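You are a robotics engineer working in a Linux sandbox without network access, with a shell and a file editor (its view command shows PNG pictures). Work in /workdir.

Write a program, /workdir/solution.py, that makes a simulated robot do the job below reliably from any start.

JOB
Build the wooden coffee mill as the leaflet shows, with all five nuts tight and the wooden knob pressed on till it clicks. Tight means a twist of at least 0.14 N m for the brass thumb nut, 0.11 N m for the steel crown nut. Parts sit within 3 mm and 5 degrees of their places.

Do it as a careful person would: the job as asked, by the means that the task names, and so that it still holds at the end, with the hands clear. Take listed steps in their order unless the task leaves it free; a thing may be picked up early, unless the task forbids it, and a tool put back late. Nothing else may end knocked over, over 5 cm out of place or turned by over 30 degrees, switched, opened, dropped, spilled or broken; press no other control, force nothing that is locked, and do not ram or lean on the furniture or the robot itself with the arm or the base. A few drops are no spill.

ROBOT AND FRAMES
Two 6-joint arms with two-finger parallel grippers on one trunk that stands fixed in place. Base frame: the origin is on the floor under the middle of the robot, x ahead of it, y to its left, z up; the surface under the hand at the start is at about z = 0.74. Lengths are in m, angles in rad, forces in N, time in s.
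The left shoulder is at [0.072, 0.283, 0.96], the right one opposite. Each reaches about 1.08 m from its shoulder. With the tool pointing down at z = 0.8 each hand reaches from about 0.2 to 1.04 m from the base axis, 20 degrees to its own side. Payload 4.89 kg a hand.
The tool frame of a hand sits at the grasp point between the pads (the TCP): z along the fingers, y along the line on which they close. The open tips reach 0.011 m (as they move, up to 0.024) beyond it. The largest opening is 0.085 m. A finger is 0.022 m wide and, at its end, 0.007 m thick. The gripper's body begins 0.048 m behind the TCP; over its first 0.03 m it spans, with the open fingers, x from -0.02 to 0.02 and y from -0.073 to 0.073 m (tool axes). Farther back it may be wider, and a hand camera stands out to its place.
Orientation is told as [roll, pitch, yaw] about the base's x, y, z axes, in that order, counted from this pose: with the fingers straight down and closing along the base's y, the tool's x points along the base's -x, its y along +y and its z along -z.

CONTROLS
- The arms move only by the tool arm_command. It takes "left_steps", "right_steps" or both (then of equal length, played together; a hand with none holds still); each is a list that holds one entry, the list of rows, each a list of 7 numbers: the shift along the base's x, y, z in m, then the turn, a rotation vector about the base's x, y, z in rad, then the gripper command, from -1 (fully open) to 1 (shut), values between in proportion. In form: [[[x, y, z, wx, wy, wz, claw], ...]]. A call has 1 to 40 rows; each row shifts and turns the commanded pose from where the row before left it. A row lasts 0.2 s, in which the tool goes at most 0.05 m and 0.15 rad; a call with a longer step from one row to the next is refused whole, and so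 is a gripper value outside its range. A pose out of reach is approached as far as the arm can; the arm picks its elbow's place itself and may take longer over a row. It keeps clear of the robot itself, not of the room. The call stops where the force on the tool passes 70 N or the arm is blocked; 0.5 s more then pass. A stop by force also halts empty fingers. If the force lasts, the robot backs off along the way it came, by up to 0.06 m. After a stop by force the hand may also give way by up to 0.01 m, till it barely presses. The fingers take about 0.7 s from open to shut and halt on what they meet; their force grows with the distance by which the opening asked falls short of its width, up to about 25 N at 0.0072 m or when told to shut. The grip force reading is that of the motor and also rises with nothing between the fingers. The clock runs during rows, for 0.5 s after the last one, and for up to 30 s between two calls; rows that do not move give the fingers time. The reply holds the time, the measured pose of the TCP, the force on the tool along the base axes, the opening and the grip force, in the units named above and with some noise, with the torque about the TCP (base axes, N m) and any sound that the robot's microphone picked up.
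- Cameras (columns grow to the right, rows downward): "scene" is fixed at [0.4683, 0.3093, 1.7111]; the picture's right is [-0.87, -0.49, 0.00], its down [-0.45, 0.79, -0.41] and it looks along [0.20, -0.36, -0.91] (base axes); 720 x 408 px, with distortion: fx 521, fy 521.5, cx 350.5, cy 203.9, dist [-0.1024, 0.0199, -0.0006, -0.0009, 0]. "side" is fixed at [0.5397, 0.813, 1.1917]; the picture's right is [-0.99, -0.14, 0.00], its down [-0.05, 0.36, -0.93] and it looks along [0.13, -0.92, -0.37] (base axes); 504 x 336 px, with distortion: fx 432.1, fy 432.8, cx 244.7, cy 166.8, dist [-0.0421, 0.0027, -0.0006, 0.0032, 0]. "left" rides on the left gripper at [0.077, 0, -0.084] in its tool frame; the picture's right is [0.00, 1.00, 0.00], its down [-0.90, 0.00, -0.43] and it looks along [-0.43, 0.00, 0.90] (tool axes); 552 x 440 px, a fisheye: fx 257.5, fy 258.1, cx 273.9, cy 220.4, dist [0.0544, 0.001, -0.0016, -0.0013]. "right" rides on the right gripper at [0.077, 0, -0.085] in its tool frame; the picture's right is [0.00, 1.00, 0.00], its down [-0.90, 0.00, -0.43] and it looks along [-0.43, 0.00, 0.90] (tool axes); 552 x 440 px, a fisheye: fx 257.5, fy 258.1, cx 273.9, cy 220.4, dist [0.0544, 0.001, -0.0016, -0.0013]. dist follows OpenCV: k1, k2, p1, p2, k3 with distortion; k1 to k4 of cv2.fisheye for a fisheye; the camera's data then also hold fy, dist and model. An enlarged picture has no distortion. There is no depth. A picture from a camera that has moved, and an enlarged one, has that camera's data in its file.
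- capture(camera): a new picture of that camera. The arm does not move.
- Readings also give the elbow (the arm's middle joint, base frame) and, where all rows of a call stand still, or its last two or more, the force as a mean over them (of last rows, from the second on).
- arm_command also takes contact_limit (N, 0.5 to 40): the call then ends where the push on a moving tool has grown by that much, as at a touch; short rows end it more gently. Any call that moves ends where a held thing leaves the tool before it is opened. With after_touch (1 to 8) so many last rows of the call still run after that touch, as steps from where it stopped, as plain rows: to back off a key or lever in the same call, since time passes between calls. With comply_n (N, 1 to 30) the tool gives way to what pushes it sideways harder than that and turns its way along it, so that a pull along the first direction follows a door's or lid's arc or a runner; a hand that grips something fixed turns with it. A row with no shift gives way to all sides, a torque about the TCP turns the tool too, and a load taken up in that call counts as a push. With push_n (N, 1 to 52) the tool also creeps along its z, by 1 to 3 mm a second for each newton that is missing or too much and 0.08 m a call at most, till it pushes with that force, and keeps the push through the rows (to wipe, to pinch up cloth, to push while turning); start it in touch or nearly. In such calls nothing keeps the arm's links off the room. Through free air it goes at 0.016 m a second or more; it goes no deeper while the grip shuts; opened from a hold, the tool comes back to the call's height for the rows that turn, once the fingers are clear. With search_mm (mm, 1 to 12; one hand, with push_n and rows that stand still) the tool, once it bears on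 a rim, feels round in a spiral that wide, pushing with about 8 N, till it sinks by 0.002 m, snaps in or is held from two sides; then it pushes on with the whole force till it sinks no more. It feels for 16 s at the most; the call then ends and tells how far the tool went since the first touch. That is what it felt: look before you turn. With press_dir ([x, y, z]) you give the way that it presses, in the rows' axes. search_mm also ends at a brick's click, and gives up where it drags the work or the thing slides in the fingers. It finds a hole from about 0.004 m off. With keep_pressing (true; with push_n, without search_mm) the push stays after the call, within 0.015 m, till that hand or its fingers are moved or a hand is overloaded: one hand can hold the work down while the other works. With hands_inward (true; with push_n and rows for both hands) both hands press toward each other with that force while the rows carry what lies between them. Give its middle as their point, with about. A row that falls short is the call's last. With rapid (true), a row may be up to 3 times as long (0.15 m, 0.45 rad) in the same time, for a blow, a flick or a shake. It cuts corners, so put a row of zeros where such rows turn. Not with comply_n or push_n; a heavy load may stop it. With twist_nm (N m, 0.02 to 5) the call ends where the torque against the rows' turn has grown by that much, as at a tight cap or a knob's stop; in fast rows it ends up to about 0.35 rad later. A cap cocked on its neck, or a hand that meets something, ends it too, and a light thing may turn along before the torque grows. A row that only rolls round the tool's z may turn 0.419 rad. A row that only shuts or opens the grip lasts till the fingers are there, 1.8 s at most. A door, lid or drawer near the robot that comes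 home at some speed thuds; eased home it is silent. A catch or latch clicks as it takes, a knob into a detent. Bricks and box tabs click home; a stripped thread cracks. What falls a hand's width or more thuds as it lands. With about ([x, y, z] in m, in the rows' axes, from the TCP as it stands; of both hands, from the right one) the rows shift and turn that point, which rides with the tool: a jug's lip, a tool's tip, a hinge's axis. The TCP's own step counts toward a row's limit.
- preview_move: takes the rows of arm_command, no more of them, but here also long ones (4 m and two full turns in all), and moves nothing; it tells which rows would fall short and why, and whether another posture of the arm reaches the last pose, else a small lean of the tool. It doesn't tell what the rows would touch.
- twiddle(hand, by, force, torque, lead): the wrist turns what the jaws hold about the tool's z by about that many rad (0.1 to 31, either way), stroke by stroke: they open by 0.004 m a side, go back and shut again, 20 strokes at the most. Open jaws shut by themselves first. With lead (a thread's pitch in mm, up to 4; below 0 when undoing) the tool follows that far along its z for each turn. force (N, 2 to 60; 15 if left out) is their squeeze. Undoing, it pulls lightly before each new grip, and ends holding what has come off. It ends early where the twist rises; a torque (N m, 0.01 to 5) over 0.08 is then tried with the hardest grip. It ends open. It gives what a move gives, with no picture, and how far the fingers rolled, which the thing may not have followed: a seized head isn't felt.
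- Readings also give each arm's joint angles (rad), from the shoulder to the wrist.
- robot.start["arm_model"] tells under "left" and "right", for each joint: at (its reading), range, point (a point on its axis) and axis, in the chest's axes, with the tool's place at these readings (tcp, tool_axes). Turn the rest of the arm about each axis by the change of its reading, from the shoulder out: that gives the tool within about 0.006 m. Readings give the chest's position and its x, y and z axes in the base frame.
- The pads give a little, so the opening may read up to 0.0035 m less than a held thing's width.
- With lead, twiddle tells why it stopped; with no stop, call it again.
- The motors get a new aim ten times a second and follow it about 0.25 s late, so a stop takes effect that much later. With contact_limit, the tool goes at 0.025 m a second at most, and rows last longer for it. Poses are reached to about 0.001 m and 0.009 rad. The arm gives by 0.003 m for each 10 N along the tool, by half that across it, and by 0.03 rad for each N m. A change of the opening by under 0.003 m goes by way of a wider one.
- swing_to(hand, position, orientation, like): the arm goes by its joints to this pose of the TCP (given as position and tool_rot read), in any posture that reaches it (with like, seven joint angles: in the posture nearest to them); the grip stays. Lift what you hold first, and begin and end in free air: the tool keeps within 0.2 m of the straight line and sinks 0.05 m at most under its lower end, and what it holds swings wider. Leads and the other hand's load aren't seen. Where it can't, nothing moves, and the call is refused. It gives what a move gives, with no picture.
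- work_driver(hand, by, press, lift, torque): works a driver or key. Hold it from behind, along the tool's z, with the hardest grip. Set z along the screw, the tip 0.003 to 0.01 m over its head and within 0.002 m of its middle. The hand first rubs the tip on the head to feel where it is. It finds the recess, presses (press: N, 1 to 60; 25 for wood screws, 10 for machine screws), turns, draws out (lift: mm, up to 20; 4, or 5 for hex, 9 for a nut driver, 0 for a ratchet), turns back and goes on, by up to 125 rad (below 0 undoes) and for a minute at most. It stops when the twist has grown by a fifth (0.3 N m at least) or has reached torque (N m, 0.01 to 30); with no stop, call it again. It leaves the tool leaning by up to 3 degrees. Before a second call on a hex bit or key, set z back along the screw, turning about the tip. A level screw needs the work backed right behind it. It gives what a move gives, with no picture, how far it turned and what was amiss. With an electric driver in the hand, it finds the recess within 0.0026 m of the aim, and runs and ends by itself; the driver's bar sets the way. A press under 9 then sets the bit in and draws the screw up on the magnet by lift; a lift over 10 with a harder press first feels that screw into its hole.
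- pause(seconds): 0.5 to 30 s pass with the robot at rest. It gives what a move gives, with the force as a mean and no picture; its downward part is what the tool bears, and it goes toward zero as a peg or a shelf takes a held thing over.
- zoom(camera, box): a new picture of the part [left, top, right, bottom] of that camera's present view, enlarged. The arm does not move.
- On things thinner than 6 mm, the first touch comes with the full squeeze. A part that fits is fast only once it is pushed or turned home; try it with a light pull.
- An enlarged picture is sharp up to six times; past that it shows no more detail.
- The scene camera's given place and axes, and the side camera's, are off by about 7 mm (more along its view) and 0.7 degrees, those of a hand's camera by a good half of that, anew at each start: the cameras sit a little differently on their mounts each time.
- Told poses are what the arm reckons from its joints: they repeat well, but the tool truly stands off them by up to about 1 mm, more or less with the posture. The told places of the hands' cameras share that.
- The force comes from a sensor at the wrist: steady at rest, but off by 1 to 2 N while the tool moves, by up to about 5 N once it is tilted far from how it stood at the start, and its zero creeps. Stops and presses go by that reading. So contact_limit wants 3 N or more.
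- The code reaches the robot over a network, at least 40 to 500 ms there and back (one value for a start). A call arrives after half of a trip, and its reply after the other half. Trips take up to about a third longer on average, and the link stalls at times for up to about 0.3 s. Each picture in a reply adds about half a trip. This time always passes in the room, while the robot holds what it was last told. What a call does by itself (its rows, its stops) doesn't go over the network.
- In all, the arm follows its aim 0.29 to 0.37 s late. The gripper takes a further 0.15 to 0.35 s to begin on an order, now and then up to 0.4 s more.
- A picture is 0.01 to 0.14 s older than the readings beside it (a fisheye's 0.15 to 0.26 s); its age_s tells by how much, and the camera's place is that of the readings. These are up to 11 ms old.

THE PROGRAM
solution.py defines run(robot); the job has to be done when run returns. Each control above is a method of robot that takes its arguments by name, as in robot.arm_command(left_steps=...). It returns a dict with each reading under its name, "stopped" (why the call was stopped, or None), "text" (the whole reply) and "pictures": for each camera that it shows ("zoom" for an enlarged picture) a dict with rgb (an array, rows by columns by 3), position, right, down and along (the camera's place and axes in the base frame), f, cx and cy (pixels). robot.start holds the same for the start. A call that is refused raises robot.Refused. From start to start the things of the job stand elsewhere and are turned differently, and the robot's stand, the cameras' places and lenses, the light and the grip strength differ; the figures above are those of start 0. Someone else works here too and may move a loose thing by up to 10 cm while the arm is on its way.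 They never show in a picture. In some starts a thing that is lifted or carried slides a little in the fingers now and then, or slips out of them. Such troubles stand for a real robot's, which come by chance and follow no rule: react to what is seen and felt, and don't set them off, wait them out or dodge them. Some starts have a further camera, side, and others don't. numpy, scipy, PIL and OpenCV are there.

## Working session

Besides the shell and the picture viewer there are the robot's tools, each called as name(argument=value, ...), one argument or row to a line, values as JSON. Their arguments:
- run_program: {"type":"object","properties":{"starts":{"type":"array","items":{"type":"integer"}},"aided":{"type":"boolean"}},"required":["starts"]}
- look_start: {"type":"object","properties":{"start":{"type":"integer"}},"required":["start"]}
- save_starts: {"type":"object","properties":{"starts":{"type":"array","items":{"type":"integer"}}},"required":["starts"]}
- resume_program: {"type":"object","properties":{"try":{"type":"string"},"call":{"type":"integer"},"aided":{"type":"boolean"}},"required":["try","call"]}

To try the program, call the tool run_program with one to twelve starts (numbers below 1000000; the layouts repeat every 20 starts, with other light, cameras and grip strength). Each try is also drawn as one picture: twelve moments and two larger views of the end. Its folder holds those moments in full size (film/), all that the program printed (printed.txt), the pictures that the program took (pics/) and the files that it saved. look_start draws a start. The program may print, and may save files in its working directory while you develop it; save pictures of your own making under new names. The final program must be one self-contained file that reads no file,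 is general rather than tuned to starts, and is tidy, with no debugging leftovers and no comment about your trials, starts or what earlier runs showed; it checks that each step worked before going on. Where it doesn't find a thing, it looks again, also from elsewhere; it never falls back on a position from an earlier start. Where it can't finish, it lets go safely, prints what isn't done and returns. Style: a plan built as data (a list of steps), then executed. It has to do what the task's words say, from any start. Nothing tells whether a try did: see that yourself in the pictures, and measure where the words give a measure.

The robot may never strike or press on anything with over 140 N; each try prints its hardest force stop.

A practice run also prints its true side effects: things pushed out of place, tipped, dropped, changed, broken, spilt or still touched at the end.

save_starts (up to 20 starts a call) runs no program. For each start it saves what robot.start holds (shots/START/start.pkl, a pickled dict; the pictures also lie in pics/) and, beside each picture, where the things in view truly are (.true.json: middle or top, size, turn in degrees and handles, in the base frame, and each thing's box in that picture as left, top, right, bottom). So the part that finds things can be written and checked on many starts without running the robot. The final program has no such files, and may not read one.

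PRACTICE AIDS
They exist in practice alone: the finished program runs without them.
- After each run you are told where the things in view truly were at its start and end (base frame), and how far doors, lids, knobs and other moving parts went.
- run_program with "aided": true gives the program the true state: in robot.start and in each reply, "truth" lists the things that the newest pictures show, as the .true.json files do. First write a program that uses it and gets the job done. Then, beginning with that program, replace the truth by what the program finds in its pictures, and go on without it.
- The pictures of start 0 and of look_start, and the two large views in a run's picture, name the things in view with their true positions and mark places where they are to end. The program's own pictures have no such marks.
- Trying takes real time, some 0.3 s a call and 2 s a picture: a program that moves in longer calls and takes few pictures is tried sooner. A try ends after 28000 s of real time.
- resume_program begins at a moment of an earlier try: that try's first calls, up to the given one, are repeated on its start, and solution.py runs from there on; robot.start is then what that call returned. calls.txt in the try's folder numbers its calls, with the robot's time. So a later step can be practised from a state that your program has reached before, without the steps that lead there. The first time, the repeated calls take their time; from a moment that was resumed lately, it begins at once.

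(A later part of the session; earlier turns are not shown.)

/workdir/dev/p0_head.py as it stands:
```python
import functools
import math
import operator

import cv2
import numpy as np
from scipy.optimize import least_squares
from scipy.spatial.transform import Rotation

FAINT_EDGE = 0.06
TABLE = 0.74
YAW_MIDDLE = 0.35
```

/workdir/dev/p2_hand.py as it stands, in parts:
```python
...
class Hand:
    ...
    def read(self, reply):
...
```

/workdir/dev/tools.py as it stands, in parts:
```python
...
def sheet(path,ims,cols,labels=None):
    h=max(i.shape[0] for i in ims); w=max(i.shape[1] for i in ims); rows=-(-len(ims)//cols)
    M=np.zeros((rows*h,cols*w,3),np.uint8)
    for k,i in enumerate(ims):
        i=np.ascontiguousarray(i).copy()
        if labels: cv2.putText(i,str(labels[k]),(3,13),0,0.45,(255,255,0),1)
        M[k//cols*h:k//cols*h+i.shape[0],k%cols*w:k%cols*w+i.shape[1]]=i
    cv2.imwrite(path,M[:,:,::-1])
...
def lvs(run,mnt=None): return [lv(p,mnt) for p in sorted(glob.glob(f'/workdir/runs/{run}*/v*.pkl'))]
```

View /workdir/my/m.png

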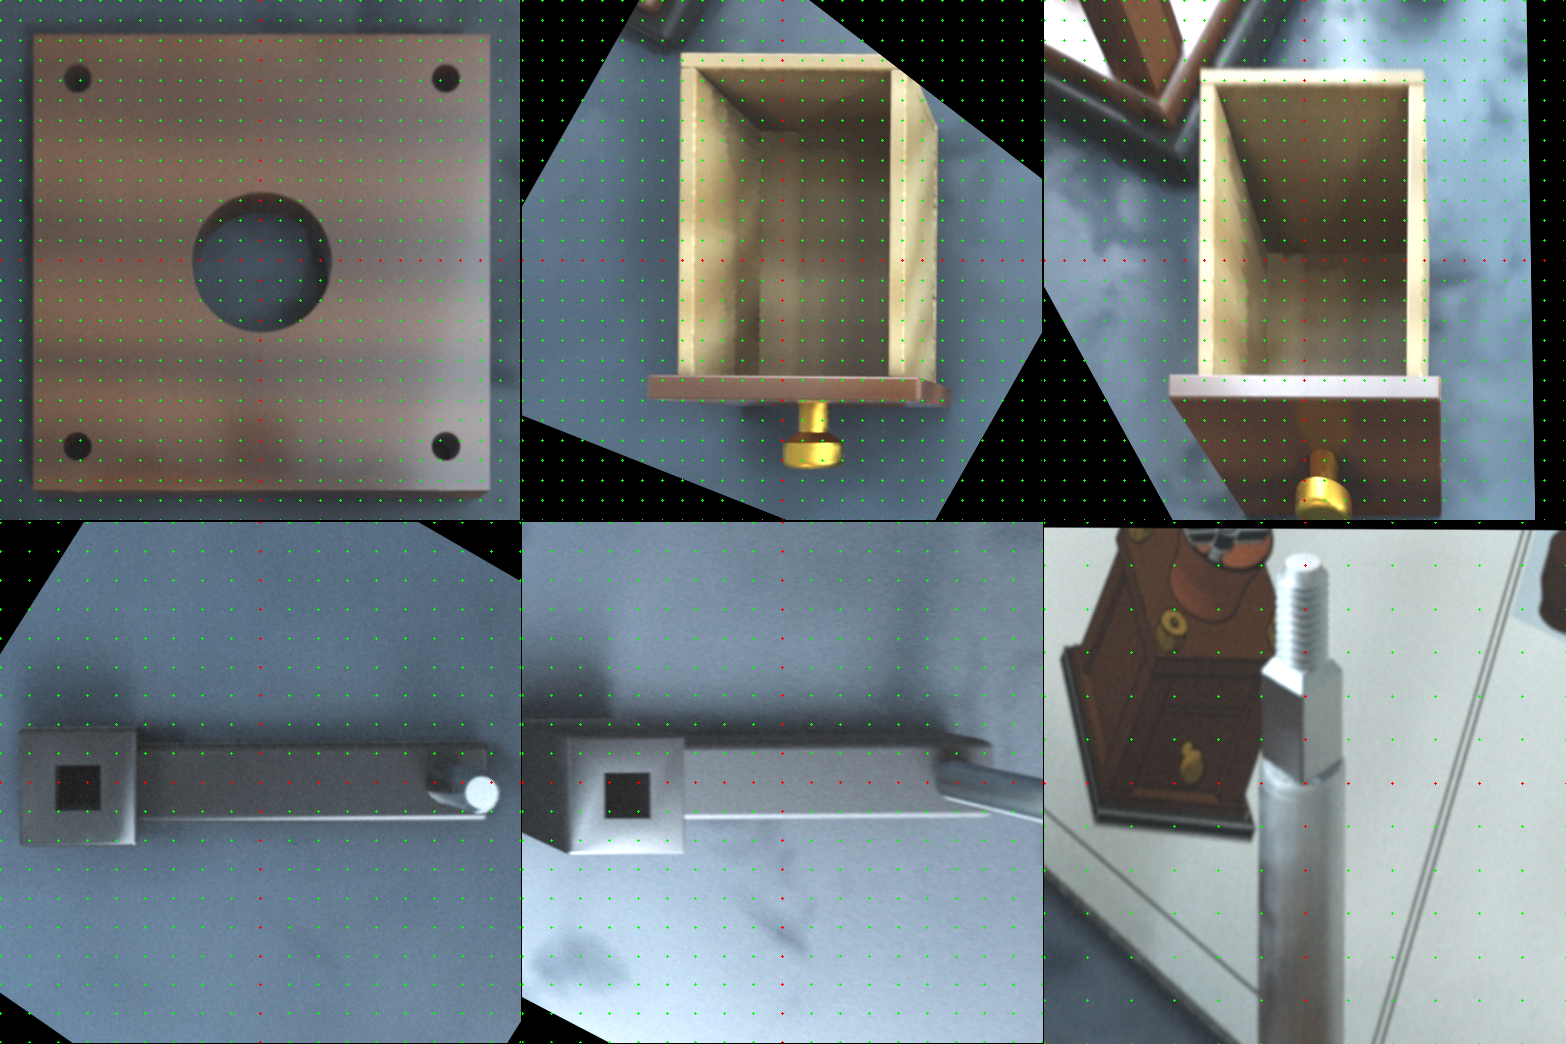

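```bash
cd /workdir; python3 - <<'E'
exec(open('dev/tools.py').read())
vs=lvs('008_start10'); print([(v.f,v.rgb.shape) for v in vs])
sheet('my/m.png',[cv2.resize(v.rgb[::-1,::-1],None,fx=0.7,fy=0.7,interpolation=cv2.INTER_AREA) for v in [vs[i] for i in (2,6,5,1,7,4,0,8,3)]],3)
E
```

```text
[(588.7, (552, 552, 3)), (610.8, (552, 552, 3)), (645.6, (552, 552, 3)), (593.8, (552, 552, 3)), (604.7, (552, 552, 3)), (646.4, (552, 552, 3)), (646.4, (552, 552, 3)), (603.4, (552, 552, 3)), (585.4, (552, 552, 3))]
```

View /workdir/my/m.png

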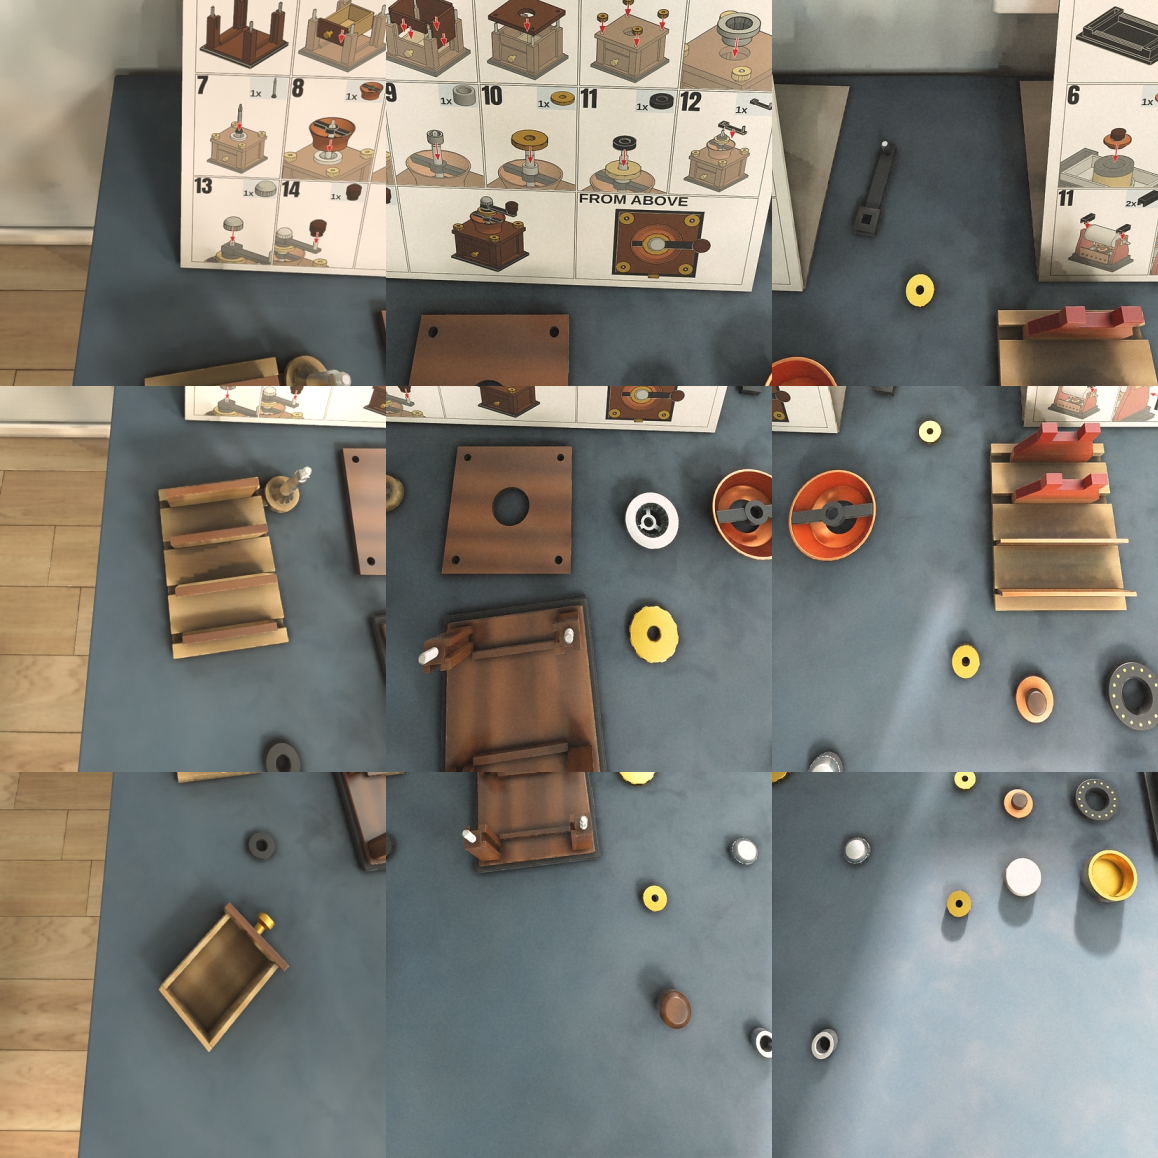

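run_program(
  starts=[1,2,3,4,5,6,7,9,11,12,13,14],
  aided=true,
)

```text
start 1: the program ran to its end; ended at 30 s after 21 calls; force stops 0; side effects: none; picture: runs/009_start1/film.png
truly, at the start (base frame, m): mill frame middle [0.403, 0.008, 0.794], turned -89.0 degrees; grounds drawer middle [0.494, 0.202, 0.761], turned 61.0 degrees; mill wall panel middle [0.672, 0.223, 0.781], turned -90.0 degrees; mill wall panel middle [0.708, 0.223, 0.781], turned -90.0 degrees; mill wall panel middle [0.744, 0.223, 0.781], turned -90.0 degrees; mill front rail middle [0.636, 0.223, 0.759], turned -90.0 degrees; mill top plate middle [0.691, 0.012, 0.745], turned -90.0 degrees; steel ring burr middle [0.588, -0.004, 0.752], turned 161.0 degrees; burr spindle middle [0.74, 0.155, 0.806], turned -90.0 degrees; copper bean hopper middle [0.704, -0.164, 0.76], turned -94.0 degrees; steel spacer middle [0.425, -0.166, 0.746], turned 137.0 degrees; notched grind wheel middle [0.445, -0.233, 0.744], turned -170.0 degrees; black lock ring middle [0.408, -0.324, 0.744], turned -28.0 degrees; mill crank arm middle [0.547, -0.169, 0.753], turned -89.0 degrees; brass thumb nut middle [0.559, -0.073, 0.746], turned 138.0 degrees; brass thumb nut middle [0.5, -0.209, 0.746], turned -120.0 degrees
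truly, at the end (base frame, m): mill frame middle [0.403, 0.008, 0.794], turned -89.0 degrees; grounds drawer middle [0.494, 0.202, 0.761], turned 61.0 degrees; mill wall panel middle [0.672, 0.223, 0.781], turned -90.0 degrees; mill wall panel middle [0.708, 0.223, 0.781], turned -90.0 degrees; mill wall panel middle [0.744, 0.223, 0.781], turned -90.0 degrees; mill front rail middle [0.636, 0.223, 0.759], turned -90.0 degrees; mill top plate middle [0.691, 0.012, 0.745], turned -90.0 degrees; steel ring burr middle [0.588, -0.004, 0.752], turned 161.0 degrees; burr spindle middle [0.74, 0.155, 0.806], turned -90.0 degrees; copper bean hopper middle [0.704, -0.164, 0.76], turned -94.0 degrees; steel spacer middle [0.425, -0.166, 0.746], turned 137.0 degrees; notched grind wheel middle [0.445, -0.233, 0.744], turned -170.0 degrees; black lock ring middle [0.408, -0.324, 0.744], turned -28.0 degrees; mill crank arm middle [0.547, -0.169, 0.753], turned -89.0 degrees; brass thumb nut middle [0.559, -0.073, 0.746], turned 138.0 degrees; brass thumb nut middle [0.5, -0.209, 0.746], turned -120.0 degrees

start 2: the program ran to its end; ended at 32 s after 21 calls; force stops 0; side effects: none; picture: runs/009_start2/film.png
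truly, at the start (base frame, m): mill frame middle [0.586, 0.056, 0.794], turned -97.0 degrees; grounds drawer middle [0.449, 0.237, 0.761], turned 75.0 degrees; mill wall panel middle [0.658, 0.235, 0.781], turned -87.0 degrees; mill wall panel middle [0.694, 0.236, 0.781], turned -87.0 degrees; mill wall panel middle [0.73, 0.238, 0.781], turned -87.0 degrees; mill front rail middle [0.622, 0.233, 0.759], turned -87.0 degrees; mill top plate middle [0.763, 0.032, 0.745], turned -2.0 degrees; steel ring burr middle [0.783, -0.153, 0.752], turned 148.0 degrees; burr spindle middle [0.729, 0.17, 0.806], turned -87.0 degrees; copper bean hopper middle [0.527, -0.107, 0.76], turned -119.0 degrees; steel spacer middle [0.721, 0.122, 0.746], turned 2.0 degrees; notched grind wheel middle [0.625, -0.109, 0.744], turned 38.0 degrees; black lock ring middle [0.696, -0.08, 0.744], turned 51.0 degrees; mill crank arm middle [0.459, 0.113, 0.753], turned 173.0 degrees; brass thumb nut middle [0.792, 0.214, 0.746], turned 20.0 degrees; brass thumb nut middle [0.8, -0.083, 0.746], turned 35.0 degrees
truly, at the end (base frame, m): mill frame middle [0.586, 0.056, 0.794], turned -97.0 degrees; grounds drawer middle [0.449, 0.237, 0.761], turned 75.0 degrees; mill wall panel middle [0.658, 0.235, 0.781], turned -87.0 degrees; mill wall panel middle [0.694, 0.236, 0.781], turned -87.0 degrees; mill wall panel middle [0.73, 0.238, 0.781], turned -87.0 degrees; mill front rail middle [0.622, 0.233, 0.759], turned -87.0 degrees; mill top plate middle [0.763, 0.032, 0.745], turned -2.0 degrees; steel ring burr middle [0.783, -0.153, 0.752], turned 148.0 degrees; burr spindle middle [0.729, 0.17, 0.806], turned -87.0 degrees; copper bean hopper middle [0.527, -0.107, 0.76], turned -119.0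 degrees; steel spacer middle [0.721, 0.122, 0.746], turned 2.0 degrees; notched grind wheel middle [0.625, -0.109, 0.744], turned 38.0 degrees; black lock ring middle [0.696, -0.08, 0.744], turned 51.0 degrees; mill crank arm middle [0.459, 0.113, 0.753], turned 173.0 degrees; brass thumb nut middle [0.792, 0.214, 0.746], turned 20.0 degrees; brass thumb nut middle [0.8, -0.083, 0.746], turned 35.0 degrees

start 3: the program ran to its end; ended at 29 s after 21 calls; force stops 0; side effects: none; picture: runs/009_start3/film.png
truly, at the start (base frame, m): mill frame middle [0.57, -0.083, 0.794], turned -90.0 degrees; grounds drawer middle [0.512, 0.101, 0.761], turned 71.0 degrees; mill wall panel middle [0.676, 0.12, 0.781], turned -105.0 degrees; mill wall panel middle [0.711, 0.11, 0.781], turned -105.0 degrees; mill wall panel middle [0.745, 0.101, 0.781], turned -105.0 degrees; mill front rail middle [0.641, 0.129, 0.759], turned -105.0 degrees; mill top plate middle [0.707, -0.085, 0.745], turned -92.0 degrees; steel ring burr middle [0.617, -0.264, 0.752], turned -75.0 degrees; burr spindle middle [0.724, 0.036, 0.806], turned -105.0 degrees; copper bean hopper middle [0.646, -0.398, 0.76], turned 7.0 degrees; steel spacer middle [0.722, -0.387, 0.746], turned -29.0 degrees; notched grind wheel middle [0.382, -0.183, 0.744], turned 55.0 degrees; black lock ring middle [0.433, -0.321, 0.744], turned -39.0 degrees; mill crank arm middle [0.535, -0.235, 0.753], turned -103.0 degrees; brass thumb nut middle [0.383, 0.005, 0.746], turned 69.0 degrees; brass thumb nut middle [0.484, -0.42, 0.746], turned 69.0 degrees
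truly, at the end (base frame, m): mill frame middle [0.57, -0.083, 0.794], turned -90.0 degrees; grounds drawer middle [0.512, 0.101, 0.761], turned 71.0 degrees; mill wall panel middle [0.676, 0.12, 0.781], turned -105.0 degrees; mill wall panel middle [0.711, 0.11, 0.781], turned -105.0 degrees; mill wall panel middle [0.745, 0.101, 0.781], turned -105.0 degrees; mill front rail middle [0.641, 0.129, 0.759], turned -105.0 degrees; mill top plate middle [0.707, -0.085, 0.745], turned -92.0 degrees; steel ring burr middle [0.617, -0.264, 0.752], turned -75.0 degrees; burr spindle middle [0.724, 0.036, 0.806], turned -105.0 degrees; copper bean hopper middle [0.646, -0.398, 0.76], turned 7.0 degrees; steel spacer middle [0.722, -0.387, 0.746], turned -29.0 degrees; notched grind wheel middle [0.382, -0.183, 0.744], turned 55.0 degrees; black lock ring middle [0.433, -0.321, 0.744], turned -39.0 degrees; mill crank arm middle [0.535, -0.235, 0.753], turned -103.0 degrees; brass thumb nut middle [0.383, 0.005, 0.746], turned 69.0 degrees; brass thumb nut middle [0.484, -0.42, 0.746], turned 69.0 degrees

start 4: the program ran to its end; ended at 24 s after 21 calls; force stops 0; side effects: none; picture: runs/009_start4/film.png
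truly, at the start (base frame, m): mill frame middle [0.627, -0.043, 0.794], turned 157.0 degrees; grounds drawer middle [0.561, 0.137, 0.761], turned -7.0 degrees; mill wall panel middle [0.735, 0.163, 0.781], turned -90.0 degrees; mill wall panel middle [0.771, 0.163, 0.781], turned -90.0 degrees; mill wall panel middle [0.807, 0.163, 0.781], turned -90.0 degrees; mill front rail middle [0.699, 0.163, 0.759], turned -90.0 degrees; mill top plate middle [0.791, -0.029, 0.745], turned -80.0 degrees; steel ring burr middle [0.936, -0.318, 0.752], turned 113.0 degrees; burr spindle middle [0.803, 0.095, 0.806], turned -90.0 degrees; copper bean hopper middle [0.802, -0.265, 0.76], turned -125.0 degrees; steel spacer middle [0.858, -0.175, 0.746], turned -29.0 degrees; notched grind wheel middle [0.587, -0.267, 0.744], turned -169.0 degrees; black lock ring middle [0.76, -0.14, 0.744], turned 38.0 degrees; mill crank arm middle [0.455, -0.098, 0.753], turned -43.0 degrees; brass thumb nut middle [0.63, -0.171, 0.746], turned 87.0 degrees; brass thumb nut middle [0.483, 0.055, 0.746], turned 63.0 degrees
truly, at the end (base frame, m): mill frame middle [0.627, -0.043, 0.794], turned 157.0 degrees; grounds drawer middle [0.561, 0.137, 0.761], turned -7.0 degrees; mill wall panel middle [0.735, 0.163, 0.781], turned -90.0 degrees; mill wall panel middle [0.771, 0.163, 0.781], turned -90.0 degrees; mill wall panel middle [0.807, 0.163, 0.781], turned -90.0 degrees; mill front rail middle [0.699, 0.163, 0.759], turned -90.0 degrees; mill top plate middle [0.791, -0.029, 0.745], turned -80.0 degrees; steel ring burr middle [0.936, -0.318, 0.752], turned 113.0 degrees; burr spindle middle [0.803, 0.095, 0.806], turned -90.0 degrees; copper bean hopper middle [0.802, -0.265,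 0.76], turned -125.0 degrees; steel spacer middle [0.858, -0.175, 0.746], turned -29.0 degrees; notched grind wheel middle [0.587, -0.267, 0.744], turned -169.0 degrees; black lock ring middle [0.76, -0.14, 0.744], turned 38.0 degrees; mill crank arm middle [0.455, -0.098, 0.753], turned -43.0 degrees; brass thumb nut middle [0.63, -0.171, 0.746], turned 87.0 degrees; brass thumb nut middle [0.483, 0.055, 0.746], turned 63.0 degrees

start 5: the program ran to its end; ended at 23 s after 21 calls; force stops 0; side effects: none; picture: runs/009_start5/film.png
truly, at the start (base frame, m): mill frame middle [0.582, -0.018, 0.794], turned 69.0 degrees; grounds drawer middle [0.385, 0.127, 0.761], turned -35.0 degrees; mill wall panel middle [0.592, 0.269, 0.781], turned -89.0 degrees; mill wall panel middle [0.628, 0.27, 0.781], turned -89.0 degrees; mill wall panel middle [0.664, 0.27, 0.781], turned -89.0 degrees; mill front rail middle [0.556, 0.269, 0.759], turned -89.0 degrees; mill top plate middle [0.751, 0.081, 0.745], turned -79.0 degrees; steel ring burr middle [0.782, -0.066, 0.752], turned -91.0 degrees; burr spindle middle [0.661, 0.202, 0.806], turned -89.0 degrees; copper bean hopper middle [0.739, -0.175, 0.76], turned -80.0 degrees; steel spacer middle [0.5, -0.138, 0.746], turned 143.0 degrees; notched grind wheel middle [0.409, 0.022, 0.744], turned -95.0 degrees; black lock ring middle [0.603, -0.136, 0.744], turned 6.0 degrees; mill crank arm middle [0.394, -0.134, 0.753], turned -153.0 degrees; brass thumb nut middle [0.609, 0.095, 0.746], turned -51.0 degrees; brass thumb nut middle [0.821, -0.232, 0.746], turned -86.0 degrees
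truly, at the end (base frame, m): mill frame middle [0.582, -0.018, 0.794], turned 69.0 degrees; grounds drawer middle [0.385, 0.127, 0.761], turned -35.0 degrees; mill wall panel middle [0.592, 0.269, 0.781], turned -89.0 degrees; mill wall panel middle [0.628, 0.27, 0.781], turned -89.0 degrees; mill wall panel middle [0.664, 0.27, 0.781], turned -89.0 degrees; mill front rail middle [0.556, 0.269, 0.759], turned -89.0 degrees; mill top plate middle [0.751, 0.081, 0.745], turned -79.0 degrees; steel ring burr middle [0.782, -0.066, 0.752], turned -91.0 degrees; burr spindle middle [0.661, 0.202, 0.806], turned -89.0 degrees; copper bean hopper middle [0.739, -0.175, 0.76], turned -80.0 degrees; steel spacer middle [0.5, -0.138, 0.746], turned 143.0 degrees; notched grind wheel middle [0.409, 0.022, 0.744], turned -95.0 degrees; black lock ring middle [0.603, -0.136, 0.744], turned 6.0 degrees; mill crank arm middle [0.394, -0.134, 0.753], turned -153.0 degrees; brass thumb nut middle [0.609, 0.095, 0.746], turned -51.0 degrees; brass thumb nut middle [0.821, -0.232, 0.746], turned -86.0 degrees

start 6: the program ran to its end; ended at 25 s after 21 calls; force stops 0; side effects: none; picture: runs/009_start6/film.png
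truly, at the start (base frame, m): mill frame middle [0.597, 0.007, 0.794], turned 110.0 degrees; grounds drawer middle [0.537, 0.186, 0.761], turned 115.0 degrees; mill wall panel middle [0.725, 0.206, 0.781], turned -83.0 degrees; mill wall panel middle [0.761, 0.211, 0.781], turned -83.0 degrees; mill wall panel middle [0.796, 0.215, 0.781], turned -83.0 degrees; mill front rail middle [0.689, 0.202, 0.759], turned -83.0 degrees; mill top plate middle [0.759, 0.021, 0.745], turned -85.0 degrees; steel ring burr middle [0.779, -0.117, 0.752], turned -100.0 degrees; burr spindle middle [0.801, 0.147, 0.806], turned -83.0 degrees; copper bean hopper middle [0.818, -0.29, 0.76], turned 167.0 degrees; steel spacer middle [0.757, -0.2, 0.746], turned -123.0 degrees; notched grind wheel middle [0.448, -0.125, 0.744], turned 121.0 degrees; black lock ring middle [0.629, -0.217, 0.744], turned -123.0 degrees; mill crank arm middle [0.696, -0.197, 0.753], turned 61.0 degrees; brass thumb nut middle [0.718, -0.114, 0.746], turned 75.0 degrees; brass thumb nut middle [0.556, -0.179, 0.746], turned -105.0 degrees
truly, at the end (base frame, m): mill frame middle [0.597, 0.007, 0.794], turned 110.0 degrees; grounds drawer middle [0.537, 0.186, 0.761], turned 115.0 degrees; mill wall panel middle [0.725, 0.206, 0.781], turned -83.0 degrees; mill wall panel middle [0.761, 0.211, 0.781], turned -83.0 degrees; mill wall panel middle [0.796, 0.215, 0.781], turned -83.0 degrees; mill front rail middle [0.689, 0.202, 0.759], turned -83.0 degrees; mill top plate middle [0.759, 0.021, 0.745], turned -85.0 degrees; steel ring burr middle [0.779, -0.117, 0.752], turned -100.0 degrees; burr spindle middle [0.801, 0.147, 0.806], turned -83.0 degrees; copper bean hopper middle [0.818, -0.29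, 0.76], turned 167.0 degrees; steel spacer middle [0.757, -0.2, 0.746], turned -123.0 degrees; notched grind wheel middle [0.448, -0.125, 0.744], turned 121.0 degrees; black lock ring middle [0.629, -0.217, 0.744], turned -123.0 degrees; mill crank arm middle [0.696, -0.197, 0.753], turned 61.0 degrees; brass thumb nut middle [0.718, -0.114, 0.746], turned 75.0 degrees; brass thumb nut middle [0.556, -0.179, 0.746], turned -105.0 degrees

start 7: the program ran to its end; ended at 24 s after 21 calls; force stops 0; side effects: none; picture: runs/009_start7/film.png
truly, at the start (base frame, m): mill frame middle [0.578, -0.004, 0.794], turned -83.0 degrees; grounds drawer middle [0.55, 0.19, 0.761], turned -94.0 degrees; mill wall panel middle [0.701, 0.212, 0.781], turned -75.0 degrees; mill wall panel middle [0.736, 0.221, 0.781], turned -75.0 degrees; mill wall panel middle [0.771, 0.23, 0.781], turned -75.0 degrees; mill front rail middle [0.666, 0.203, 0.759], turned -75.0 degrees; mill top plate middle [0.748, 0.022, 0.745], turned -74.0 degrees; steel ring burr middle [0.638, -0.223, 0.752], turned -146.0 degrees; burr spindle middle [0.784, 0.163, 0.806], turned -75.0 degrees; copper bean hopper middle [0.77, -0.229, 0.76], turned 156.0 degrees; steel spacer middle [0.424, -0.18, 0.746], turned -117.0 degrees; notched grind wheel middle [0.645, -0.299, 0.744], turned -29.0 degrees; black lock ring middle [0.475, -0.148, 0.744], turned 68.0 degrees; mill crank arm middle [0.68, -0.137, 0.753], turned -160.0 degrees; brass thumb nut middle [0.558, 0.107, 0.746], turned 9.0 degrees; brass thumb nut middle [0.761, -0.144, 0.746], turned 66.0 degrees
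truly, at the end (base frame, m): mill frame middle [0.578, -0.004, 0.794], turned -83.0 degrees; grounds drawer middle [0.55, 0.19, 0.761], turned -94.0 degrees; mill wall panel middle [0.701, 0.212, 0.781], turned -75.0 degrees; mill wall panel middle [0.736, 0.221, 0.781], turned -75.0 degrees; mill wall panel middle [0.771, 0.23, 0.781], turned -75.0 degrees; mill front rail middle [0.666, 0.203, 0.759], turned -75.0 degrees; mill top plate middle [0.748, 0.022, 0.745], turned -74.0 degrees; steel ring burr middle [0.638, -0.223, 0.752], turned -146.0 degrees; burr spindle middle [0.784, 0.163, 0.806], turned -75.0 degrees; copper bean hopper middle [0.77, -0.229, 0.76], turned 156.0 degrees; steel spacer middle [0.424, -0.18, 0.746], turned -117.0 degrees; notched grind wheel middle [0.645, -0.299, 0.744], turned -29.0 degrees; black lock ring middle [0.475, -0.148, 0.744], turned 68.0 degrees; mill crank arm middle [0.68, -0.137, 0.753], turned -160.0 degrees; brass thumb nut middle [0.558, 0.107, 0.746], turned 9.0 degrees; brass thumb nut middle [0.761, -0.144, 0.746], turned 66.0 degrees

start 9: the program ran to its end; ended at 28 s after 21 calls; force stops 0; side effects: none; picture: runs/009_start9/film.png
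truly, at the start (base frame, m): mill frame middle [0.607, 0.106, 0.794], turned -83.0 degrees; grounds drawer middle [0.424, 0.155, 0.761], turned 15.0 degrees; mill wall panel middle [0.626, 0.31, 0.781], turned -88.0 degrees; mill wall panel middle [0.662, 0.312, 0.781], turned -88.0 degrees; mill wall panel middle [0.698, 0.313, 0.781], turned -88.0 degrees; mill front rail middle [0.59, 0.309, 0.759], turned -88.0 degrees; mill top plate middle [0.76, 0.128, 0.745], turned -88.0 degrees; steel ring burr middle [0.691, -0.147, 0.752], turned -173.0 degrees; burr spindle middle [0.696, 0.245, 0.806], turned -88.0 degrees; copper bean hopper middle [0.873, -0.177, 0.76], turned 164.0 degrees; steel spacer middle [0.533, -0.181, 0.746], turned -57.0 degrees; notched grind wheel middle [0.757, 0.008, 0.744], turned 92.0 degrees; black lock ring middle [0.766, -0.124, 0.744], turned 43.0 degrees; mill crank arm middle [0.671, -0.027, 0.753], turned 92.0 degrees; brass thumb nut middle [0.373, 0.024, 0.746], turned 149.0 degrees; brass thumb nut middle [0.659, -0.207, 0.746], turned 44.0 degrees
truly, at the end (base frame, m): mill frame middle [0.607, 0.106, 0.794], turned -83.0 degrees; grounds drawer middle [0.424, 0.155, 0.761], turned 15.0 degrees; mill wall panel middle [0.626, 0.31, 0.781], turned -88.0 degrees; mill wall panel middle [0.662, 0.312, 0.781], turned -88.0 degrees; mill wall panel middle [0.698, 0.313, 0.781], turned -88.0 degrees; mill front rail middle [0.59, 0.309, 0.759], turned -88.0 degrees; mill top plate middle [0.76, 0.128, 0.745], turned -88.0 degrees; steel ring burr middle [0.691, -0.147, 0.752], turned -173.0 degrees; burr spindle middle [0.696, 0.245, 0.806], turned -88.0 degrees; copper bean hopper middle [0.873, -0.177, 0.76], turned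 164.0 degrees; steel spacer middle [0.533, -0.181, 0.746], turned -57.0 degrees; notched grind wheel middle [0.757, 0.008, 0.744], turned 92.0 degrees; black lock ring middle [0.766, -0.124, 0.744], turned 43.0 degrees; mill crank arm middle [0.671, -0.027, 0.753], turned 92.0 degrees; brass thumb nut middle [0.373, 0.024, 0.746], turned 149.0 degrees; brass thumb nut middle [0.659, -0.207, 0.746], turned 44.0 degrees

start 11: the program ran to its end; ended at 24 s after 21 calls; force stops 0; side effects: none; picture: runs/009_start11/film.png
truly, at the start (base frame, m): mill frame middle [0.645, 0.064, 0.794], turned -111.0 degrees; grounds drawer middle [0.496, 0.226, 0.761], turned 82.0 degrees; mill wall panel middle [0.748, 0.259, 0.781], turned -100.0 degrees; mill wall panel middle [0.783, 0.253, 0.781], turned -100.0 degrees; mill wall panel middle [0.818, 0.247, 0.781], turned -100.0 degrees; mill front rail middle [0.712, 0.266, 0.759], turned -100.0 degrees; mill top plate middle [0.808, 0.065, 0.745], turned -94.0 degrees; steel ring burr middle [0.76, -0.091, 0.752], turned 105.0 degrees; burr spindle middle [0.803, 0.181, 0.806], turned -100.0 degrees; copper bean hopper middle [0.953, -0.23, 0.76], turned 93.0 degrees; steel spacer middle [0.477, -0.146, 0.746], turned -177.0 degrees; notched grind wheel middle [0.83, -0.232, 0.744], turned 5.0 degrees; black lock ring middle [0.51, -0.048, 0.744], turned 17.0 degrees; mill crank arm middle [0.657, -0.086, 0.753], turned 156.0 degrees; brass thumb nut middle [0.496, 0.092, 0.746], turned 108.0 degrees; brass thumb nut middle [0.687, -0.161, 0.746], turned 126.0 degrees
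truly, at the end (base frame, m): mill frame middle [0.645, 0.064, 0.794], turned -111.0 degrees; grounds drawer middle [0.496, 0.226, 0.761], turned 82.0 degrees; mill wall panel middle [0.748, 0.259, 0.781], turned -100.0 degrees; mill wall panel middle [0.783, 0.253, 0.781], turned -100.0 degrees; mill wall panel middle [0.818, 0.247, 0.781], turned -100.0 degrees; mill front rail middle [0.712, 0.266, 0.759], turned -100.0 degrees; mill top plate middle [0.808, 0.065, 0.745], turned -94.0 degrees; steel ring burr middle [0.76, -0.091, 0.752], turned 105.0 degrees; burr spindle middle [0.803, 0.181, 0.806], turned -100.0 degrees; copper bean hopper middle [0.953, -0.23, 0.76], turned 93.0 degrees; steel spacer middle [0.477, -0.146, 0.746], turned -177.0 degrees; notched grind wheel middle [0.83, -0.232, 0.744], turned 5.0 degrees; black lock ring middle [0.51, -0.048, 0.744], turned 17.0 degrees; mill crank arm middle [0.657, -0.086, 0.753], turned 156.0 degrees; brass thumb nut middle [0.496, 0.092, 0.746], turned 108.0 degrees; brass thumb nut middle [0.687, -0.161, 0.746], turned 126.0 degrees

start 12: the program ran to its end; ended at 31 s after 21 calls; force stops 0; side effects: none; picture: runs/009_start12/film.png
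truly, at the start (base frame, m): mill frame middle [0.656, -0.022, 0.794], turned -99.0 degrees; grounds drawer middle [0.592, 0.181, 0.761], turned -50.0 degrees; mill wall panel middle [0.743, 0.186, 0.781], turned -96.0 degrees; mill wall panel middle [0.779, 0.182, 0.781], turned -96.0 degrees; mill wall panel middle [0.815, 0.178, 0.781], turned -96.0 degrees; mill front rail middle [0.707, 0.19, 0.759], turned -96.0 degrees; mill top plate middle [0.808, 0.005, 0.745], turned -90.0 degrees; steel ring burr middle [0.656, -0.272, 0.752], turned 147.0 degrees; burr spindle middle [0.803, 0.111, 0.806], turned -96.0 degrees; copper bean hopper middle [0.81, -0.28, 0.76], turned -19.0 degrees; steel spacer middle [0.854, -0.181, 0.746], turned -108.0 degrees; notched grind wheel middle [0.468, 0.016, 0.744], turned -165.0 degrees; black lock ring middle [0.734, -0.132, 0.744], turned -117.0 degrees; mill crank arm middle [0.649, -0.176, 0.753], turned -20.0 degrees; brass thumb nut middle [0.724, -0.185, 0.746], turned 179.0 degrees; brass thumb nut middle [0.588, 0.077, 0.746], turned -9.0 degrees
truly, at the end (base frame, m): mill frame middle [0.656, -0.022, 0.794], turned -99.0 degrees; grounds drawer middle [0.592, 0.181, 0.761], turned -50.0 degrees; mill wall panel middle [0.743, 0.186, 0.781], turned -96.0 degrees; mill wall panel middle [0.779, 0.182, 0.781], turned -96.0 degrees; mill wall panel middle [0.815, 0.178, 0.781], turned -96.0 degrees; mill front rail middle [0.707, 0.19, 0.759], turned -96.0 degrees; mill top plate middle [0.808, 0.005, 0.745], turned -90.0 degrees; steel ring burr middle [0.656, -0.272, 0.752], turned 147.0 degrees; burr spindle middle [0.803, 0.111, 0.806], turned -96.0 degrees; copper bean hopper middle [0.81, -0.28, 0.76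], turned -19.0 degrees; steel spacer middle [0.854, -0.181, 0.746], turned -108.0 degrees; notched grind wheel middle [0.468, 0.016, 0.744], turned -165.0 degrees; black lock ring middle [0.734, -0.132, 0.744], turned -117.0 degrees; mill crank arm middle [0.649, -0.176, 0.753], turned -20.0 degrees; brass thumb nut middle [0.724, -0.185, 0.746], turned 179.0 degrees; brass thumb nut middle [0.588, 0.077, 0.746], turned -9.0 degrees

start 13: the program ran to its end; ended at 31 s after 21 calls; force stops 0; side effects: none; picture: runs/009_start13/film.png
truly, at the start (base frame, m): mill frame middle [0.448, 0.137, 0.794], turned 86.0 degrees; grounds drawer middle [0.399, 0.296, 0.761], turned 41.0 degrees; mill wall panel middle [0.636, 0.299, 0.781], turned -92.0 degrees; mill wall panel middle [0.672, 0.297, 0.781], turned -92.0 degrees; mill wall panel middle [0.708, 0.296, 0.781], turned -92.0 degrees; mill front rail middle [0.6, 0.3, 0.759], turned -92.0 degrees; mill top plate middle [0.689, 0.113, 0.745], turned -174.0 degrees; steel ring burr middle [0.712, 0.002, 0.752], turned -179.0 degrees; burr spindle middle [0.702, 0.228, 0.806], turned -92.0 degrees; copper bean hopper middle [0.704, -0.184, 0.76], turned -104.0 degrees; steel spacer middle [0.561, 0.057, 0.746], turned 72.0 degrees; notched grind wheel middle [0.361, 0.022, 0.744], turned 86.0 degrees; black lock ring middle [0.533, -0.022, 0.744], turned -180.0 degrees; mill crank arm middle [0.645, -0.035, 0.753], turned -99.0 degrees; brass thumb nut middle [0.598, 0.166, 0.746], turned -172.0 degrees; brass thumb nut middle [0.747, -0.08, 0.746], turned -92.0 degrees
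truly, at the end (base frame, m): mill frame middle [0.448, 0.137, 0.794], turned 86.0 degrees; grounds drawer middle [0.399, 0.296, 0.761], turned 41.0 degrees; mill wall panel middle [0.636, 0.299, 0.781], turned -92.0 degrees; mill wall panel middle [0.672, 0.297, 0.781], turned -92.0 degrees; mill wall panel middle [0.708, 0.296, 0.781], turned -92.0 degrees; mill front rail middle [0.6, 0.3, 0.759], turned -92.0 degrees; mill top plate middle [0.689, 0.113, 0.745], turned -174.0 degrees; steel ring burr middle [0.712, 0.002, 0.752], turned -179.0 degrees; burr spindle middle [0.702, 0.228, 0.806], turned -92.0 degrees; copper bean hopper middle [0.704, -0.184, 0.76], turned -104.0 degrees; steel spacer middle [0.561, 0.057, 0.746], turned 72.0 degrees; notched grind wheel middle [0.361, 0.022, 0.744], turned 86.0 degrees; black lock ring middle [0.533, -0.022, 0.744], turned -180.0 degrees; mill crank arm middle [0.645, -0.035, 0.753], turned -99.0 degrees; brass thumb nut middle [0.598, 0.166, 0.746], turned -172.0 degrees; brass thumb nut middle [0.747, -0.08, 0.746], turned -92.0 degrees

start 14: the program ran to its end; ended at 25 s after 21 calls; force stops 0; side effects: none; picture: runs/009_start14/film.png
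truly, at the start (base frame, m): mill frame middle [0.534, -0.051, 0.794], turned -82.0 degrees; grounds drawer middle [0.455, 0.163, 0.761], turned -109.0 degrees; mill wall panel middle [0.61, 0.164, 0.781], turned -103.0 degrees; mill wall panel middle [0.645, 0.156, 0.781], turned -103.0 degrees; mill wall panel middle [0.68, 0.148, 0.781], turned -103.0 degrees; mill front rail middle [0.575, 0.172, 0.759], turned -103.0 degrees; mill top plate middle [0.711, -0.026, 0.745], turned -85.0 degrees; steel ring burr middle [0.65, -0.18, 0.752], turned 25.0 degrees; burr spindle middle [0.661, 0.083, 0.806], turned -103.0 degrees; copper bean hopper middle [0.692, -0.323, 0.76], turned 179.0 degrees; steel spacer middle [0.646, -0.259, 0.746], turned -180.0 degrees; notched grind wheel middle [0.562, -0.287, 0.744], turned 7.0 degrees; black lock ring middle [0.742, -0.189, 0.744], turned 123.0 degrees; mill crank arm middle [0.37, 0.014, 0.753], turned 125.0 degrees; brass thumb nut middle [0.376, -0.079, 0.746], turned -80.0 degrees; brass thumb nut middle [0.402, -0.151, 0.746], turned -105.0 degrees
truly, at the end (base frame, m): mill frame middle [0.534, -0.051, 0.794], turned -82.0 degrees; grounds drawer middle [0.455, 0.163, 0.761], turned -109.0 degrees; mill wall panel middle [0.61, 0.164, 0.781], turned -103.0 degrees; mill wall panel middle [0.645, 0.156, 0.781], turned -103.0 degrees; mill wall panel middle [0.68, 0.148, 0.781], turned -103.0 degrees; mill front rail middle [0.575, 0.172, 0.759], turned -103.0 degrees; mill top plate middle [0.711, -0.026, 0.745], turned -85.0 degrees; steel ring burr middle [0.65, -0.18, 0.752], turned 25.0 degrees; burr spindle middle [0.661, 0.083, 0.806], turned -103.0 degrees; copper bean hopper middle [0.692, -0.323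, 0.76], turned 179.0 degrees; steel spacer middle [0.646, -0.259, 0.746], turned -180.0 degrees; notched grind wheel middle [0.562, -0.287, 0.744], turned 7.0 degrees; black lock ring middle [0.742, -0.189, 0.744], turned 123.0 degrees; mill crank arm middle [0.37, 0.014, 0.753], turned 125.0 degrees; brass thumb nut middle [0.376, -0.079, 0.746], turned -80.0 degrees; brass thumb nut middle [0.402, -0.151, 0.746], turned -105.0 degrees
```

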